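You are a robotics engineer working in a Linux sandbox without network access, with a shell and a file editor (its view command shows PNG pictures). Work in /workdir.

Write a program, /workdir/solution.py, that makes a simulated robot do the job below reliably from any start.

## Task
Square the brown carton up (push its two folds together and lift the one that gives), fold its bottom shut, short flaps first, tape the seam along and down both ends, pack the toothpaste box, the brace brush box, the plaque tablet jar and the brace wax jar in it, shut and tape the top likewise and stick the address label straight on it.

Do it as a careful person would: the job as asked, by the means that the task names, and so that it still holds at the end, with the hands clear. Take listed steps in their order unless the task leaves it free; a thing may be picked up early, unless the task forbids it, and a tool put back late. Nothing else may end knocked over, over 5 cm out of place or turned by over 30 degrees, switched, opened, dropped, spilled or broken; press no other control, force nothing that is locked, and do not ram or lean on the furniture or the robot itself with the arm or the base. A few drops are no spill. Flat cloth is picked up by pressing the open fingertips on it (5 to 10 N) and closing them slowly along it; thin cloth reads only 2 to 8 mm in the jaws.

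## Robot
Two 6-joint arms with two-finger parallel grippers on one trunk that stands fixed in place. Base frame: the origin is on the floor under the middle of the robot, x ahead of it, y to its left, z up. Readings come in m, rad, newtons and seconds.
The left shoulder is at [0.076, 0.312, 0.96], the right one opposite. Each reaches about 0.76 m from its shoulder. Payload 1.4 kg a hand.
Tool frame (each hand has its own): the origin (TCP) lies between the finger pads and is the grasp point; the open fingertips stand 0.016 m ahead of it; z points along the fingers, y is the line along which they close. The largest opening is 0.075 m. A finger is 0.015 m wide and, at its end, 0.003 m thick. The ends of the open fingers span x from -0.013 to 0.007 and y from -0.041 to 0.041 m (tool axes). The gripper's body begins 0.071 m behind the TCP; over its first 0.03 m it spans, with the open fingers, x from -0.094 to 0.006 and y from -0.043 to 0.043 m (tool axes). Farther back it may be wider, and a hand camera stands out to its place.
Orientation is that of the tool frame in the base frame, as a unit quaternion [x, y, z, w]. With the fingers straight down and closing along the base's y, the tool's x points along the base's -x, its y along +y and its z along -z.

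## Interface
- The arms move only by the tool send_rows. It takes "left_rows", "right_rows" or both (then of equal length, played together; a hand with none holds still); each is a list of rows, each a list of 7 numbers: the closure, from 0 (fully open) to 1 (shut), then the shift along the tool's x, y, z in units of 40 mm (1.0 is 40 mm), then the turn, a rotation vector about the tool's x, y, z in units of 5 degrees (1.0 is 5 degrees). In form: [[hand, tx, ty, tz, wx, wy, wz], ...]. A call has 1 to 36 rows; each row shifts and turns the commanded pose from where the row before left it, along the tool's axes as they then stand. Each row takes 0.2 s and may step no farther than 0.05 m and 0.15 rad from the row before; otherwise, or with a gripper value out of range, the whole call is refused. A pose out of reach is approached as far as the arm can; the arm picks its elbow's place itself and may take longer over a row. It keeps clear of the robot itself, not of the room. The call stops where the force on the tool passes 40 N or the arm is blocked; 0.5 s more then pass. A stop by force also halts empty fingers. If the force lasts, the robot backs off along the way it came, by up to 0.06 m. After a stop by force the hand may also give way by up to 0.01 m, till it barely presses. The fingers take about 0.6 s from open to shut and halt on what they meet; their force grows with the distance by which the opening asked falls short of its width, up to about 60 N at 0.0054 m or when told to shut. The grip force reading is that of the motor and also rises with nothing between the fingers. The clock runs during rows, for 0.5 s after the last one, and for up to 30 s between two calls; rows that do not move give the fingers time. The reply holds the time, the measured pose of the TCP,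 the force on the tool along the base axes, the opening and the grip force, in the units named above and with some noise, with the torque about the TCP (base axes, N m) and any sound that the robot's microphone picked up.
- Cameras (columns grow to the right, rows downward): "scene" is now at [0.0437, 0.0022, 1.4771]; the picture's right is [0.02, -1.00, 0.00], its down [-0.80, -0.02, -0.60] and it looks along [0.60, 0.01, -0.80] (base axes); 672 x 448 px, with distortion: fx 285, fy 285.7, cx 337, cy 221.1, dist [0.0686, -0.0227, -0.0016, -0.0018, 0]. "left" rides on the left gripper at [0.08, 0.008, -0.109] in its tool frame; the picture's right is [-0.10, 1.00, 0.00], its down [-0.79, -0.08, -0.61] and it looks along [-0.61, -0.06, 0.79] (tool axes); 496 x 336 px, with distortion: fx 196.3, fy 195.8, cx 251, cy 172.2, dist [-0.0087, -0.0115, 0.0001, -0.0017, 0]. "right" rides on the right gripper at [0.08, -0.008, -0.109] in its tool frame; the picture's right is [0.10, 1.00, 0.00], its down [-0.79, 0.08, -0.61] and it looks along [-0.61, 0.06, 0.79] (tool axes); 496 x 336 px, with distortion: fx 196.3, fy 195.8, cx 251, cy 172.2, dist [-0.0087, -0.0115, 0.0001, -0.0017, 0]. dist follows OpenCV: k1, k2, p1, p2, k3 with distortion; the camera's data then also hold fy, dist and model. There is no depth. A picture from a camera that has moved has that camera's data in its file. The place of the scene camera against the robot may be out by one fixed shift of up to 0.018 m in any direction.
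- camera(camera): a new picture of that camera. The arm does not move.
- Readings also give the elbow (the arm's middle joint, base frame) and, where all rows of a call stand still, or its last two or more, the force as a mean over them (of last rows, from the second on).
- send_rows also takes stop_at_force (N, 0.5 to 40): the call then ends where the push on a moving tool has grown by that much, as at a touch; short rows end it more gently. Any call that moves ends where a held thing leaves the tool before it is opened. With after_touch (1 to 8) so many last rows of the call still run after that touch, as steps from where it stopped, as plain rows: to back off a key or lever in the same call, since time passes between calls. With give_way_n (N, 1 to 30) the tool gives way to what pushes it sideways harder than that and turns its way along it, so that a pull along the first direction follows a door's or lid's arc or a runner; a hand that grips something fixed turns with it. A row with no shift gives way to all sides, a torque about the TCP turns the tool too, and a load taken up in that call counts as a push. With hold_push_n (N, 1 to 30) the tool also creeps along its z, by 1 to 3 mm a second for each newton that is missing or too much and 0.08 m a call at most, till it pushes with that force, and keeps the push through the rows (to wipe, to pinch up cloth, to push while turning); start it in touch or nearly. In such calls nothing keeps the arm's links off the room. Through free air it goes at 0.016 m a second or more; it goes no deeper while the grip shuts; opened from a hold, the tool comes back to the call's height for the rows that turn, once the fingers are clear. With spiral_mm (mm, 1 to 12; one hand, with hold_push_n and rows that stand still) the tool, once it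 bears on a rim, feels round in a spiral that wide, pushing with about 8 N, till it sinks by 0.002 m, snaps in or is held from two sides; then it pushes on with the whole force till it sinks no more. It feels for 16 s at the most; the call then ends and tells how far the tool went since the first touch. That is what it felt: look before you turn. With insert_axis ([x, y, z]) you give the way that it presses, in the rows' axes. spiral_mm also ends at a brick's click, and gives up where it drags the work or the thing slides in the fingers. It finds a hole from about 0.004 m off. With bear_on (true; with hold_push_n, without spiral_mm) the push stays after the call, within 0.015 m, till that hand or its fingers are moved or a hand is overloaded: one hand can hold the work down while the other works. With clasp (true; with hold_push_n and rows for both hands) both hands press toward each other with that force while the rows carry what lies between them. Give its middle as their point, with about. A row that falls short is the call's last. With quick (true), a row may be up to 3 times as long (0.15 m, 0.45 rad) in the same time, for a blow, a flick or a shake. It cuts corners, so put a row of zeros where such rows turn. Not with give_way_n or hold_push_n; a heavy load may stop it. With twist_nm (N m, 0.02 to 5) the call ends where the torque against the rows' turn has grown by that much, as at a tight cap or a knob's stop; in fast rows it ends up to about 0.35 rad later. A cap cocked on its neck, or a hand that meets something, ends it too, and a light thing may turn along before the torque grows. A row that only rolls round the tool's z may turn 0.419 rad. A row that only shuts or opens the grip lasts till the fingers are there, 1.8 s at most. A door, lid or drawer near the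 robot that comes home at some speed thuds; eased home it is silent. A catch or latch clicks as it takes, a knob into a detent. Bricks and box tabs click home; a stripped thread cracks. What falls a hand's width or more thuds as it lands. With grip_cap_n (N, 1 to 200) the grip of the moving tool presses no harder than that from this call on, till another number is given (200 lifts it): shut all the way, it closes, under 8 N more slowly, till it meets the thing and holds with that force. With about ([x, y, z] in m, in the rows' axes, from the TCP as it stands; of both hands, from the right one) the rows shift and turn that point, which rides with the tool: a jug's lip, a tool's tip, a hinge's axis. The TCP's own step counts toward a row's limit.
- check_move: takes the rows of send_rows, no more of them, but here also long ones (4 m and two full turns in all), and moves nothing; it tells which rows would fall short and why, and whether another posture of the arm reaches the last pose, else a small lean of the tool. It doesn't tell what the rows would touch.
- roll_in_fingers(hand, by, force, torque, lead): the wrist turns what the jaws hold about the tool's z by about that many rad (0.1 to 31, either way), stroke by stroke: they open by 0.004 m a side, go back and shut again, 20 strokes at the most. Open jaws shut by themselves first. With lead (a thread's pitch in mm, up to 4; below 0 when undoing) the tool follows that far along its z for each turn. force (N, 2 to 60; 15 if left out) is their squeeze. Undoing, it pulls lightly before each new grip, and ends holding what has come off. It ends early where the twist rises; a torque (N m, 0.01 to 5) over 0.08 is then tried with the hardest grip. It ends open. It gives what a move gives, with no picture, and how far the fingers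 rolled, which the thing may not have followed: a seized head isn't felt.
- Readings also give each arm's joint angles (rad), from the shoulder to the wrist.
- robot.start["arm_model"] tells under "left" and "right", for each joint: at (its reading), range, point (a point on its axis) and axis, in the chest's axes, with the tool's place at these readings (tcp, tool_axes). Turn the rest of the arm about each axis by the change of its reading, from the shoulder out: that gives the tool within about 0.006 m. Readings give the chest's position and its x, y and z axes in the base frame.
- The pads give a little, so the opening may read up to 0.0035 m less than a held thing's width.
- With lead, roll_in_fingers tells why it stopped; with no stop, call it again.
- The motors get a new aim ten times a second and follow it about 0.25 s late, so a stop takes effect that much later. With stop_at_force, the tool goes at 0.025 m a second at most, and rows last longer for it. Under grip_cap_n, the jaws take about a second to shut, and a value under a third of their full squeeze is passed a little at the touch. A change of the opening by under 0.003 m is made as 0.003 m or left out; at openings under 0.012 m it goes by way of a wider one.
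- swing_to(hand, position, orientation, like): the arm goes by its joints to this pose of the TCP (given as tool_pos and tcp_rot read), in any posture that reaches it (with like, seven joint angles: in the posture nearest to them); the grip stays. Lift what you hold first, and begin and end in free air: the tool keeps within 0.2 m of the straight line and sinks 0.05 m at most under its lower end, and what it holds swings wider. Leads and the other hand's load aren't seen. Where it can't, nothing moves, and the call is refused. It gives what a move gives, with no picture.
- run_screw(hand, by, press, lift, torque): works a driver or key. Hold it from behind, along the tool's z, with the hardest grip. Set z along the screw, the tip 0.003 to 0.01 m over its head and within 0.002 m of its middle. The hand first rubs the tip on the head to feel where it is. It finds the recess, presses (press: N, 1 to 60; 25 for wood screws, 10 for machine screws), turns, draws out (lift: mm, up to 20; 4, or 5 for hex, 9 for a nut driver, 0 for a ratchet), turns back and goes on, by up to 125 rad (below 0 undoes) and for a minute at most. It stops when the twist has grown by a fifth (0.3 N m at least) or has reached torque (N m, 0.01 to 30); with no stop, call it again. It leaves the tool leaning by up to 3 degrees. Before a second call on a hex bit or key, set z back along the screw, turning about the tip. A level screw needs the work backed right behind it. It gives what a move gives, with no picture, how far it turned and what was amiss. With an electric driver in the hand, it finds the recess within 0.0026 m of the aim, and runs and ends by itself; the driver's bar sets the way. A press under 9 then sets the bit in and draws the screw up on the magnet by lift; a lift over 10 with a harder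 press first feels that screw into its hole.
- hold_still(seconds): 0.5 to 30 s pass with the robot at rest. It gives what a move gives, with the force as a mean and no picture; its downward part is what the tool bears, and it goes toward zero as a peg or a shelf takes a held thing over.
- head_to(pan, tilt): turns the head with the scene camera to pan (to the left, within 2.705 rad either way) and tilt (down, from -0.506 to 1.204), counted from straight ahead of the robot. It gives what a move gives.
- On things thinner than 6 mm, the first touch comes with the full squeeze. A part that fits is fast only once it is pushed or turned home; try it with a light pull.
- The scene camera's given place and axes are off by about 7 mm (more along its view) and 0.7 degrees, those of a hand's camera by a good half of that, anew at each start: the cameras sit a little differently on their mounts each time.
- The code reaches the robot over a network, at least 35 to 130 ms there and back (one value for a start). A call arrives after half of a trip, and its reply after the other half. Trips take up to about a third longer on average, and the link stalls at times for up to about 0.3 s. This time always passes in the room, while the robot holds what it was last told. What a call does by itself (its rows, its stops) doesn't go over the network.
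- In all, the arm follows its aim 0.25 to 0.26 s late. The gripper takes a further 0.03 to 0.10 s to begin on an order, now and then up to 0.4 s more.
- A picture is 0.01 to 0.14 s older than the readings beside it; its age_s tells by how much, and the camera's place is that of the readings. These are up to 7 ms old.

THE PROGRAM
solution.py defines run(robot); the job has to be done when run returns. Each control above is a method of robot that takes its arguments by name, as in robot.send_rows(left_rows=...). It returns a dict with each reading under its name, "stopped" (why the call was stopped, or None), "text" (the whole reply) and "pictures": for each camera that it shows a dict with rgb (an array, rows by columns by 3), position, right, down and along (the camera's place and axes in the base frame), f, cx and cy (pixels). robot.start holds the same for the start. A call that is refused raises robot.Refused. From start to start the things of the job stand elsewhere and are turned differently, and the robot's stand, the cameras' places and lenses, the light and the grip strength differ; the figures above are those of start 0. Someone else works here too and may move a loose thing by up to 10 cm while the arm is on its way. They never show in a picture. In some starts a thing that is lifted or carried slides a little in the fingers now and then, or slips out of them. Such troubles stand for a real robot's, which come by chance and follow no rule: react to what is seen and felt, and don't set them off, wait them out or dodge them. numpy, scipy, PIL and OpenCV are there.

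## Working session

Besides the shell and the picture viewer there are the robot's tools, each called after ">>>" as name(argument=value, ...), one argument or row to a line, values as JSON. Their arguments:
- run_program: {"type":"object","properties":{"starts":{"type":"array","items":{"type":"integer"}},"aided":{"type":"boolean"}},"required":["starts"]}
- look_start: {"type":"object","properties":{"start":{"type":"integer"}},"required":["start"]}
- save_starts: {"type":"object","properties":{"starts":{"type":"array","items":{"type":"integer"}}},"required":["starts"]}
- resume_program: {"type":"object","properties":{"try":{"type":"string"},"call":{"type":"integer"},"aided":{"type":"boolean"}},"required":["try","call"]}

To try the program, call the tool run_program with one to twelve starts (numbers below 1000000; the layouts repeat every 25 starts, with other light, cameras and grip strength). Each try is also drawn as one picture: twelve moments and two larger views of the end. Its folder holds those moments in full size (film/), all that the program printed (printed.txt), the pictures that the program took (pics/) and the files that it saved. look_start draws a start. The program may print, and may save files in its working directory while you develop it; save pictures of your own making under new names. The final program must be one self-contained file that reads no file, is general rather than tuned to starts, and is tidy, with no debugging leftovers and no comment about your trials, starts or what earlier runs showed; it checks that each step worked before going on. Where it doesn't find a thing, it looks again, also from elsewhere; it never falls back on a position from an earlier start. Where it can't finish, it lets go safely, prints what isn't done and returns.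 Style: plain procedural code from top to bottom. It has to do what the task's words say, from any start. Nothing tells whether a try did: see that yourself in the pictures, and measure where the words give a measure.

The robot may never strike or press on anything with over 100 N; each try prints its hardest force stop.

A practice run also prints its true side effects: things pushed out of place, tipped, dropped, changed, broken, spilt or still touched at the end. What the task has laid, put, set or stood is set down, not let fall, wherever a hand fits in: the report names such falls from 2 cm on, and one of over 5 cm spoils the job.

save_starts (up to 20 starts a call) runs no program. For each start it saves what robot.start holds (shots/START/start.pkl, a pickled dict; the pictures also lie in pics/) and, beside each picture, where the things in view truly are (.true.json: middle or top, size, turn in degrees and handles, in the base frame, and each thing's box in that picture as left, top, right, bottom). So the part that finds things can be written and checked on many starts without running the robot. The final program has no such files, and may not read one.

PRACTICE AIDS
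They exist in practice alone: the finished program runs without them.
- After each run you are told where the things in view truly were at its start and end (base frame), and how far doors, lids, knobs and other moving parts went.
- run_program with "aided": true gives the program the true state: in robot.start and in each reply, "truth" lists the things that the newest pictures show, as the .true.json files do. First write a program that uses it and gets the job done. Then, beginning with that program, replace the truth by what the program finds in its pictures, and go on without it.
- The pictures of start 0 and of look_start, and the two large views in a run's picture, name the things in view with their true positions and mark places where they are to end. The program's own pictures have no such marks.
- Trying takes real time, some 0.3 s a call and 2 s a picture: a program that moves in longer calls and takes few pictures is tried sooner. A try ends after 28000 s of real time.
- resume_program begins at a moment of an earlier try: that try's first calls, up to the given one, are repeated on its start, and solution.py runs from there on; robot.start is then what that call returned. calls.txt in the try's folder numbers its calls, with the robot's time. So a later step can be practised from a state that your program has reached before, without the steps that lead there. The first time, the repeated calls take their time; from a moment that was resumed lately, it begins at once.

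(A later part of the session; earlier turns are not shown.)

```bash
cd /workdir && sed -n 1,480p dev/job.py
```

```text
def within(box, v, u, height):
    """A point given by its place over the carton's footprint and its height over the table."""
    return box.c + rz(box.yaw) @ V(v, u, height)


def relative(box, point):
    return (point - box.c) @ rz(box.yaw)


def outside(points, box, half=(0.0735, 0.1035)):
    """How far points lie from a rectangle on the table, by default the footprint of the standing carton."""
    return np.linalg.norm(np.maximum(abs(relative(box, points))[..., :2] - half, 0), axis=-1)


# ---------------------------------------------------------------- finding the carton, and calibrating on it

def sample(view, points):
    """Log colours at these points of the room."""
    uv = pixels(view, points).astype(np.float32)
    colours = cv2.remap(view.log, uv.reshape(-1, uv.shape[-2], 2), None, cv2.INTER_LINEAR)
    return colours.reshape(*uv.shape[:-1], 3)


def faces(box):
    """Points spread over the carton's panels."""
    quads, shares = carton_quads(box), np.linspace(0.08, 0.92, 4)
    return np.concatenate([quads[:, 0] + a * (quads[:, 1] - quads[:, 0]) + b * (quads[:, 3] - quads[:, 0])
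                           for a in shares for b in shares])


def unevenness(view, points):
    """How far the colours at these points are from being one and the same brown, or tape."""
    colours = sample(view, points)
    warmth = colours[..., 0] - colours[..., 2]
    middle = np.median(warmth, axis=-1)
    off = warmth - middle[..., None]
    return np.where(S.taped & (off > 0.28), 0, np.minimum(abs(off), 0.1)).mean(-1) + (abs(middle - 0.65) > 0.35)


def likely_places(view, box, reach, turn):
    """Places around the expected one at which the carton's outline would hold the most even brown."""
    steps = np.arange(-reach, reach + 0.001, 0.012)
    shifts = np.array([V(x, y, 0) for x in steps for y in steps])
    points, ranked = faces(box) - box.c, []
    for yaw in np.arange(-turn, turn + 1, 5):
        uneven = unevenness(view, box.c + shifts[:, None] + points @ rz(yaw).T)
        ranked.append((uneven.min(), *shifts[uneven.argmin(), :2], yaw))
    return [changed(box, np.r_[t[1:], np.zeros(5)]) for t in sorted(ranked)[:4]]


def expect(box, place=0.012, yaw=4.0, skew=2.0, flaps=3.0):
    """Follow the carton anew from this guess, with these doubts."""
    S.box = S.guess = box
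    follow(np.r_[place, place, yaw, skew, np.broadcast_to(flaps, 4)])


def accept(result):
    believe(result)
    S.box = changed(S.guess, S.x[N:])


def find_carton(*guesses, reach=0.12, turn=20, **doubts):
    """With the arms out of the way, search the scene picture for the carton in any of the guessed states."""
    rest()
    view, results = look("scene"), []
    for box in [box for guess in guesses for box in [guess] + likely_places(view, guess, reach, turn)]:
        expect(box, **doubts)
        result = sight(view, shape_of(box))
        view.p, view.R = camera_pose("scene", view.picture, result.x)
        results.append((result.score - 800 * unevenness(view, faces(changed(box, result.x[N:]))), result, box))
    _, result, box = max(results, key=lambda entry: entry[0]); say("  scene", [f"{e[0]:.0f}/{e[1].score:.0f}" for e in results], f"{result.share:.2f}")
    require(result.share > 0.3, "the carton is not to be seen")
    expect(box, **doubts)
    accept(result)
    S.view = develop("scene", view.picture)
    return S.box


def glance(side, view=None):
    """Improve what is known of the carton and of this arm from its camera. Tells whether the carton was there."""
    result = sight(view or look(side), shape_of(S.guess))
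    there = result.count * result.share > 7
    if there:
        accept(result)
    return there


def facing(target, R, distance):
    """The pose from which a hand's camera has the target just above its fingertips."""
    return target - distance * unit(R @ V(-0.36, 0, 1)) - R @ V(0.08, 0, -0.109), R, JAWS


def correct(measure, measured, doubt):
    """A Kalman step for a direct measurement."""
    H = np.array([(measure(S.x + step) - measure(S.x)) / 1e-4 for step in 1e-4 * np.eye(len(S.x))]).T
    gain = np.linalg.solve(H @ S.P @ H.T + doubt ** 2 * np.eye(len(H)), H @ S.P).T
    believe(SimpleNamespace(x=S.x + gain @ (measured - measure(S.x)), P=S.P - gain @ H @ S.P))


def calibrate_mount(side, views):
    """Place a hand's camera by its open fingertips, the only dark things that all its views share."""
    def expected(x):
        (offset, mount), x = S.mount[side], x[FIRST[side]:]
        corners = np.array([V(0.005, y, TIP) for y in (-0.039, 0.039)])
        return pixels(views[0], corners, (offset + x[9:12], turned(x[12:15]) @ mount)).ravel()

    light, found = np.max([view.rgb[..., 0] for view in views], axis=0).astype(np.float32), []
    for u, v in np.rint(expected(S.x)).astype(int).reshape(2, 2):
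        patch = cv2.resize(light[v - 18:v + 22, u - 22:u + 22], None, fx=4, fy=4, interpolation=cv2.INTER_CUBIC)
        dark = patch < (np.percentile(patch, 4) + np.percentile(patch[:40], 30)) / 2
        labels = cv2.connectedComponents(dark.astype(np.uint8))[1]
        rows, columns = np.nonzero(labels == np.bincount(labels[-8:][dark[-8:]], minlength=2).argmax())
        top = rows < rows.min() + 5
        found += [u - 22 + (columns[top].mean() - 1.5) / 4, v - 18 + (rows.min() - 2) / 4]
    error = found - expected(S.x)
    if abs(error).max() < 17 and abs(error[1] - error[3]) < 3.5:
        correct(expected, V(*found), 0.7)


def calibrate():
    """Find the flat carton, then learn each arm's joint offsets from three views of it."""
    S.x, S.P = np.zeros(N), np.diag(DOUBT ** 2)
    box = find_carton(S.box, reach=0.2, turn=30, skew=0.2, flaps=0.3)
    S.tint["scene"] = np.median(sample(S.view, faces(box)), axis=0)
    for side, s in MIRROR.items():
        views = []
        for azimuth, tilt, roll in ((40, 22, 0), (65, 30, 75), (45, 25, -65)):
            swing(**{side: facing(within(box, 0, -0.07, 0), lean(azimuth * s, tilt, roll * s), 0.32)}, wait=1)
            views.append(look(side))
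        rest(side)
        calibrate_mount(side, views)
        require(sum(glance(side, view) for view in views) > 1, "the carton was not to be seen from the hand")
        S.tint[side] = np.median([np.median(sample(view, faces(S.box)[::2]), axis=0) for view in views], axis=0)
    box = S.box
    require(size(find_carton(box, skew=0.2, flaps=0.3).c - box.c) < 0.008, "the carton has moved")


# ---------------------------------------------------------------- finding the other things by their colours

# Each test takes red over green, green over blue and lightness, all as logarithms and relative to the carton.
COLOURS = {
    "red": lambda a, b, light: (a > 0.42) & (b < 0.12),
    "orange": lambda a, b, light: (a > 0.1) & (a < 0.5) & (b > 0.25),
    "purple": lambda a, b, light: (a > -0.1) & (b < -0.6),
    "green": lambda a, b, light: (a < -0.42) & (b > -0.22),
    "blue": lambda a, b, light: (a < -0.27) & (b < -0.48) & (b < 0.6 * a - 0.1),
    "dark": lambda a, b, light: (b < -0.25) & (a > -0.5) & (light < -0.25),
    "white": lambda a, b, light: (b < -0.15) & (light > 0.28),
    "pale": lambda a, b, light: (b < -0.15) & (light > -0.15),
    "grey": lambda a, b, light: (abs(a + 0.2) < 0.13) & (abs(b + 0.31) < 0.15),
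    "not wood": lambda a, b, light: b < -0.15,
}
CELL = 0.0015


def coloured(view, colour, points=None):
    """Which of these points of the room, or else which pixels, show the colour."""
    c = (view.log if points is None else sample(view, points)) - S.tint[view.name]
    return COLOURS[colour](c[..., 0] - c[..., 1], c[..., 1] - c[..., 2], c.mean(-1)) & (c.mean(-1) > -2.5)


def colour_map(view, colour, height, middle, half):
    """Where a level square shows the colour, with x along the columns, and the place of its first cell."""
    xs, ys = middle[:2, None] + np.arange(-half, half, CELL)
    points = np.stack(np.broadcast_arrays(xs, ys[:, None], TABLE + height), -1)
    return coloured(view, colour, points).astype(np.uint8), points[0, 0, :2]


def morphed(mask, operation, width):
    return cv2.morphologyEx(mask, operation, cv2.getStructuringElement(cv2.MORPH_ELLIPSE, (int(width / CELL) | 1,) * 2))


def patch(view, colour, height, sides, near, reach, join=0.005, yaw=0):
    """The patch of a colour, this high over the table and near a place and yaw, whose sides are most like those given."""
    mask, origin = colour_map(view, colour, height, near, reach + sides[0])
    for operation, width in ((cv2.MORPH_OPEN, 0.004), (cv2.MORPH_CLOSE, join), (cv2.MORPH_OPEN, min(sides[1] / 4, 0.018))):
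        mask = morphed(mask, operation, width)
        contours = cv2.findContours(mask, cv2.RETR_EXTERNAL, cv2.CHAIN_APPROX_NONE)[0]
        cv2.drawContours(mask, contours, -1, 1, cv2.FILLED)
    found = []
    for contour in contours:
        corners = cv2.boxPoints(cv2.minAreaRect(contour)) * CELL + origin
        short, long = sorted(corners[[0, 2]] - corners[1], key=size)
        misfit = max(abs(size(long) - sides[0]), abs(size(short) - sides[1])) / (0.012 + 0.12 * sides[0])
        if misfit < 1 and size(corners.mean(0) - near[:2]) < reach:
            found.append(SimpleNamespace(c=on_table(corners.mean(0)), yaw=yaw + wrap(heading(long) - yaw, 180), misfit=misfit))
    return min(found, key=lambda thing: thing.misfit, default=None)


def wheel(pitch):
    """From the table under the middle of its handle to the middle of its roll, for a gun on its edge; and the handle's height."""
    ahead, _, up = rot(Y, pitch) @ V(HUB[0], 0, -0.024)
    return V(ahead, 0, 0.055), 0.055 - up


def gun_marks(side, pitch):
    """Groups of points on the gun, each with its colour and weight. Upside down, a side plate covers the roll."""
    handle = [V(x, 0, 0.038) for x in np.linspace(-0.06, 0.015 if side < 0 else 0.04, 8)]
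    around = [V(x, y, 0.035) for x in (-0.06, -0.02, 0.02) for y in (-0.03, 0.03)] + [V(-0.085, 0, 0.035)] * 2
    rim = [HUB + V(0.048 * cos(a), 0.048 * sin(a), 0.048) for a in range(-15, 196, 30)]
    core = [HUB + V(0.025 * cos(a), 0.025 * sin(a), 0.055) for a in range(0, 360, 45)]
    plate = [V(x, y, 0.058) for x in (0.07, 0.11, 0.15) for y in (-0.018, 0.018)] + [V(0.18, -0.012, 0.065), V(0.205, -0.03, 0.065)]
    head = [(rim, "orange", 1), (rim, "red", 0.5), (core, "red", 0.25)]
    if side < 0:
        head = [(plate, "grey", 1), (rim[2:6], "grey", -1), (around, "grey", -0.5), (rim[2:6], "orange", 0.25)]
    if side == 0:
        middle, height = wheel(pitch)
        roller = [V(ROLLER[0], y, 0.07) for y in (-0.012, 0, 0.012)]
        handle, around, roller = ((points - 0.038 * Z) @ rot(Y, pitch).T + height * Z for points in (handle, around, roller))
        tread = [middle + V(0.04 * sin(a), y, 0.04 * cos(a)) for a in range(-60, 61, 20) for y in (0, 0.015)]
        head = [(tread, "orange", 0.75), (tread, "red", -1), (tread, "grey", -1), (roller, "orange", 0.35)]
    return [(points * V(1, side or 1, 1), colour, weight) for points, colour, weight in [(handle, "red", 1), (around, "red", -1), *head]]


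def by_handle(view, gun):
    """The lying gun placed exactly by its handle, if that is about where it is expected."""
    handle = gun.side and patch(view, "red", 0.025 + 0.004 * gun.side, (0.133, 0.03), gun.c, 0.035, yaw=gun.yaw)
    return handle and SimpleNamespace(c=handle.c, yaw=handle.yaw, side=gun.side)


def see_gun(view, near, reach):
    """The gun, by the middle of its handle. Its yaw points to the roller; its side is -1 upside down and 0 on its edge."""
    found = [SimpleNamespace(score=0)]
    for side, pitch in ((1, 0), (-1, 0), (0, -21), (0, 48), (0, -3), (0, 25)):
        marks = gun_marks(side, pitch)
        mask, origin = colour_map(view, "red", marks[0][0][:, 2].mean(), near, reach)
        cells = np.argwhere(morphed(mask, cv2.MORPH_OPEN, 0.012)[::3, ::3])
        places = np.c_[origin + 3 * CELL * cells[:, ::-1], np.full(len(cells), TABLE)]
        for yaw in range(-180, 180, 3) if len(places) else ():
            scores = sum(weight * coloured(view, colour, places[:, None] + points @ rz(yaw).T).mean(1) for points, colour, weight in marks)
            found.append(SimpleNamespace(c=places[scores == scores.max()].mean(0), yaw=yaw, side=side, pitch=pitch, score=scores.max()))
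    gun = max(found, key=lambda gun: gun.score); say("  gun", view.name, gun.score and (mm(gun.c[:2]), gun.yaw, gun.side, gun.pitch), [round(max([g.score for g in found[1:] if (g.side, g.pitch) == k] + [0]), 2) for k in ((1, 0), (-1, 0), (0, -21), (0, 48))])
    return (by_handle(view, gun) or gun) if gun.score > 1.6 else None


def survey():
    """Note where the tray, the gun, the label feeder and the table's front edge are."""
    view, c = look("scene"), S.box.c
    S.tray = patch(view, "not wood", 0.008, (0.282, 0.172), c + 0.24 * Y, 0.2)
    S.gun = see_gun(view, c - 0.33 * Y, 0.3)
    S.feeder = patch(view, "dark", 0.0375, (0.16, 0.155), c - 0.48 * Y, 0.25, join=0.012)
    require(S.tray and S.gun and S.feeder, "the tray, the tape gun and the label feeder are not all to be seen")
    line = on_table(S.tray.c) - np.arange(0.15, 0.3, CELL)[:, None] * X
    S.front = line[coloured(view, "not wood", line).argmax(), 0]


def plan():
    """Choose where the carton is squared up, where it is stood and packed, where it is taped, and where the gun waits."""
    S.spot = on_table(V(max(0.39, S.tray.c[0] - 0.1), S.tray.c[1] - 0.245))
    S.stand = on_table(V(max(0.42, S.tray.c[0] - 0.11), min(S.spot[1], 0.03)))
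    S.bench = carton(V(min(S.tray.c[0] + 0.045, 0.465), min(S.tray.c[1] - 0.25, 0.02)), 54, 90)
    S.parking = parking_place(); say("park", mm(S.parking.c), round(S.parking.yaw))


# ---------------------------------------------------------------- the tape gun

# Places in the gun's axes, from the middle of its handle: x toward the roller, y toward the roll, z up as it lies.
ROLLER, HUB, WEIGHT = V(0.233, -0.032, 0), V(0.122, 0.03, 0), V(0.112, 0.016, -0.004)
GRASPS = {"plain": (V(0.018, 0, -0.002), lean(0, 20)), "reversed": (V(0.047, 0, -0.002), lean(0, 20, 180)),
          "from the far side": (V(0.02, 0, -0.002), lean(0, -20, 180)), "by the end": (V(-0.045, 0, 0), lean(0, 0, 180))}


def hub(gun):
    """The place on the table under the middle of the gun's roll."""
    return gun.c + rz(gun.yaw) @ (HUB * V(1, gun.side, 0) if gun.side else wheel(gun.pitch)[0] * V(1, 1, 0))


def lying(gun, lift=0.0):
    """The place of the roller and the axes of a gun on the table."""
    return gun.c + rz(gun.yaw) @ ROLLER + (0.029 + lift) * Z, rz(gun.yaw)


def holding(roller, G, force=(0, 0, 0), carried=1.0, grasp=None):
    """The way point at which the held gun has this roller place and these axes, and pushes with a force."""
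    offset, R = grasp or S.grasp
    loads = (4 * carried * Z, roller + G @ (WEIGHT - ROLLER)), (V(*force), roller)
    return loaded("right", roller + G @ (offset - ROLLER), G @ R, *loads)


def held_gun():
    (p, R), (offset, turn) = pose("right"), S.grasp
    return p + R @ turn.T @ (ROLLER - offset), R @ turn.T


def find_gun():
    """Look for the gun in the scene picture, or else from the right hand, which sees behind the carton."""
    rest()
    gun = see_gun(look("scene"), V(0.55, -0.2), 0.45)
    if not gun:
        swing(right=at("right", V(0.5, -0.25, 1.0), lean(35, 30), gap=JAWS), wait=1)
        gun = see_gun(look("right"), V(0.65, -0.1), 0.3)
    require(gun, "the tape gun is not to be seen")
    return gun


def grip_gun(way, cap=200):
    def over(lift, back=0.0):
        roller, G = lying(S.gun, lift)
        return (*holding(roller - back * G[:, 0], G, carried=0), 0.055)

    S.grasp = GRASPS[way]
    for _ in range(4):
        swing(right=over(0.1, 0.04 * (way == "plain")), wait=1)
        view = look("right")
        before, S.gun = S.gun, by_handle(view, S.gun) or see_gun(view, S.gun.c, 0.15) or find_gun()
        require(S.gun.side == before.side, "the tape gun does not lie as it seemed to")
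        if size(S.gun.c - before.c) < 0.02:
            break
    S.home = S.home or S.gun
    swing(right=over(0.08))
    go(right=[over(0.05), over(0)], step=0.015)
    grip("right", 0, cap, wait=3 if cap > 60 else 12, thing="gun")
    require(0.017 < opening("right") < 0.026, "the tape gun's handle was missed")


def take_gun(way):
    grip_gun(way)
    S.pivot["right"] = S.grasp[1].T @ (ROLLER - S.grasp[0])
    go(right=holding(*lying(S.gun, 0.015)), step=0.01)


def aloft(place):
    """The gun flat above a place, higher than the label feeder and away from the carton."""
    roller, G = lying(place, 0.1)
    return holding(roller - max(roller[1] - S.bench.c[1] + 0.21, 0.04) * Y, G)


def lift_gun():
    go(right=[holding(*lying(S.gun, 0.08)), aloft(S.gun)], step=0.025)


def lay_gun(place, low=False):
    if not low:
        swing(right=aloft(place))
    go(right=[holding(*lying(place, lift)) for lift in (0.08, 0.012)[low:]], step=0.03)
    go(right=holding(*lying(place, max(-0.002, -0.005 - S.grasp[0][2])), carried=0), step=0.005)
    S.gun, S.pivot["right"] = place, TIP * Z
    grip("right", 0.055, wait=2)
    go(right=(aim("right")[0] + 0.1 * Z, None))


def leeway(gun):
    """How far the parts of a gun lying like this keep from the carton's places, the label feeder and the table's front edge."""
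    def beside(c, half):
        return outside(points, SimpleNamespace(c=c, yaw=0), half)

    discs = np.array([V(-0.065, 0, 0), V(0, 0, 0), V(0.06, 0, 0), HUB, V(0.19, -0.01, 0), ROLLER])
    points = gun.c + discs * V(1, gun.side, 1) @ rz(gun.yaw).T
    gaps = np.array([beside(S.bench.c, 0) - 0.127, beside(S.bench.c - 0.05 * X, (0.12, 0.105)),
                     beside(S.feeder.c - 0.01 * X, (0.075, 0.064)), S.tray.c[0] + 0.19 - points[:, 0]])
    return np.r_[(gaps - V(0.05, 0.04, 0.035, 0.058, 0.03, 0.02)).min(1), points[3, 0] - S.front - 0.05]


def move_gun(way, place):
    """Carry the gun to a place: low over the table, unless something is in the way."""
    def stop(share):
        yaw = S.gun.yaw + share * wrap(place.yaw - S.gun.yaw)
        return SimpleNamespace(c=(1 - share) * hub(S.gun) + share * hub(place) - rz(yaw) @ HUB, yaw=yaw, side=1)

    take_gun(way)
    stops = [stop(share) for share in np.linspace(0, 1, 7)]
    path = [holding(*lying(gun, 0.025)) for gun in stops]
    low = bool(min(leeway(gun)[[0, 2]].min() for gun in stops) > -0.01 and min(room("right", *p) for p in path) > 0); say("  low", low)
    if low:
        go(right=path, step=0.02, turn=5)
    else:
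        lift_gun()
    lay_gun(place, low)


def parking_place():
    """A free place where the gun lies across the arm, so that the wrist can take it in either grasp."""
    ranked = []
    for x in np.arange(0.25, 0.59, 0.015):
        for y in np.arange(-0.52, -0.2, 0.015):
            for across in (67, 76, 85, 94, 103):
                gun = SimpleNamespace(c=on_table(V(x, y)), yaw=heading(V(x - 0.06, y + 0.3)) + across, side=1)
                way = size(hub(gun) - S.gun.c)
                ranked.append((min(leeway(gun).min(), 0.035) - 0.0004 * abs(across - 85) - 0.01 * way, gun))
    for _, gun in sorted(ranked, key=lambda entry: -entry[0]):
        if min(room("right", *holding(*lying(gun, lift), grasp=grasp)) for grasp in (GRASPS["plain"], GRASPS["reversed"]) for lift in (0, 0.1)) > 5:
            return gun
    raise Trouble("there is no room to turn the tape gun")


def clearance(p, R):
    """How far a hand at this pose keeps from the carton and the label feeder, and its camera from the table."""
    points = p + np.array([V(0, 0, 0), V(-0.044, 0, -0.09), V(0.09, 0, -0.118)]) @ R.T
    feeder = np.hypot(outside(points, S.feeder, 0.06), np.maximum(points[:, 2] - TABLE - 0.075, 0))
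    return min(*(np.minimum(outside(points, S.box), feeder) - V(0.025, 0.055, 0.025)), points[2, 2] - TABLE - 0.015)


def lane():
    """The y of the free strip of table between the carton and the label feeder."""
    return (S.bench.c[1] + S.feeder.c[1]) / 2 - 0.035


def easiest(poses, pointing, rolls=(0,)):
    """The lean of the right hand, as near a direction as may be, for which these poses keep clear of its limits and of things."""
    def merit(R):
        return min(6, *[min(room("right", *p[:2]), 500 * clearance(*p[:2])) for p in poses(R)]) + R[:, 2] @ pointing

    R = max((lean(azimuth, tilt, roll) for roll in rolls for azimuth in range(-60, 61, 15) for tilt in range(10, 86, 5)), key=merit); say("  lean", np.round(R[:, 2], 2), round(merit(R), 1))
    require(merit(R) > -3, "the tape gun lies out of reach")
    return R


def tow_gun():
    """Pinch the roller of a gun that stands on its edge, wherever on its arc it is. Tow the gun into the lane and roll it over."""
    def arc(R):
        R = R @ rz(wrap(heading(G[:, 1] @ R), 180))
        stages = (0.085, 0.195, JAWS), (0.085, 0.145, JAWS), (0.108, 0.085, JAWS), (0.112, 0.005, JAWS), (0.112, 0.005, 0.036)
        return [at("right", hub(S.gun) + G @ V(ahead, 0, up + gap / 2 * abs(R[2, 1])), R, gap=gap) for ahead, up, gap in stages]

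    G = rz(S.gun.yaw)
    above, *down = arc(easiest(arc, -2 * G[:, 0] - 3 * Z, (90, -90))); say("  tow", mm(hub(S.gun)), np.round(above[1][:, 2], 2), np.sign(above[1][:, 0] @ G[:, 1]))
    swing(right=above)
    go(right=down, step=0.01)
    grip("right", 0, 40, wait=6); tr("pinched", *gn())
    goal, sense = on_table(V(S.front + 0.23, lane()), 0.03), -np.sign(above[1][:, 0] @ G[:, 1])
    go(right=[at("right", goal, lean(0, 40, 90 * sense)), at("right", goal + 0.015 * Z, lean(-15 * sense, 55, 35 * sense))], step=0.012, turn=3); tr("towed", *gn())
    grip("right", JAWS)
    p, R = aim("right")
    go(right=[(p - 0.05 * R[:, 2], R), (p - 0.05 * R[:, 2] + 0.12 * Z, R)], step=0.015)


def topple_gun():
    """Push a gun that stands on its edge over by a rising stroke on its roll, to the side that has more room."""
    def merit(side):
        fallen = SimpleNamespace(c=S.gun.c - side * (height + 0.027) * G[:, 1], yaw=S.gun.yaw + side * S.gun.pitch, side=side)
        return np.minimum(leeway(fallen), 0) @ V(1, 0, 3, 1.5, 3) + 0.01 * side

    def sweep(R):
        stages = (-0.065, 0.225), (-0.065, 0.067), (0.045, 0.11), (0.025, 0.225)
        return [at("right", hub(S.gun) + along * way + lift * Z, R, gap=0) for along, lift in stages]

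    G, height = rz(S.gun.yaw), wheel(S.gun.pitch)[1]
    way = -max((1, -1), key=merit) * G[:, 1]; say("  topple", mm(hub(S.gun)), np.round(way, 2), round(merit(1), 3), round(merit(-1), 3))
    above, beside, beyond, off = sweep(easiest(sweep, 0.6 * way - 0.4 * G[:, 0] - Z, (0, 90, -90)))
    swing(right=above)
    go(right=beside, step=0.025)
    go(right=beyond, step=0.006); tr("toppled", *gn())
    go(right=off)


def draw_gun():
    """Press on the roll of a gun that cannot be gripped where it lies, and slide it into the lane, lengthwise and nearer."""
    def press(share, R, lift=0.0, down=0.0):
        return at("right", start + share * shift + lift * Z, rz(share * turn) @ R, down * (0.4 * share * unit(shift) - Z), 0.05)

    start = S.gun.c + rz(S.gun.yaw) @ (WEIGHT * V(1, S.gun.side, 0)) + 0.057 * Z
    aside = lane() - start[1]
    shift = V(max(S.front + 0.13, 0.4) - start[0] if abs(aside) < 0.07 else 0, aside, 0)
    shift, turn = unit(shift) * min(size(shift), 0.14), -np.clip(wrap(S.gun.yaw, 180), -35, 35)
    if size(start[:2] - V(0.06, -0.3)) > 0.66:
        start, shift, turn = hub(S.gun) + V(-0.03, 0, 0.055), V(-0.11, np.clip(aside, -0.05, 0.05), 0), 0
    R = easiest(lambda R: [press(share, R) for share in (0, 0.5, 1)], -Z); say("  draw", mm(start), mm(shift), round(turn))
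    swing(right=press(0, R, 0.08))
    go(right=press(0, R, 0.04), step=0.02)
    for lift in (0.012, -0.002):
        go(right=press(0, R, lift), step=0.005)
        if tips("right")[2] > start[2] + lift + 0.01:
            start[2] = tips("right")[2]
            break
    go(right=press(0, R, down=10), step=0.005); tr("on roll", mm(tips("right") - start))
    go(right=[press(share, R, down=10) for share in (0.5, 1)], step=0.008, turn=2.3); tr("drawn", mm(tips("right") - start))
    point, R = tips("right"), pose("right")[1]
    go(right=[at("right", point, R, -4 * Z), at("right", point + 0.06 * Z, R)], step=0.015)


def turn_gun_over():
    """Grip the handle's end so lightly that the gun hangs down from the fingers, and lay it in the lane on its other side."""
    def hand(point, R, load=4.0):
        return loaded("right", point, R, (load * Z, point))

    def arc(foot, angle, yaw, lift=0.0):
        return foot + 0.28 * (Z * sin(angle) - rz(yaw)[:, 0] * cos(angle)) + (0.029 - 0.017 * sin(angle) + lift) * Z
```

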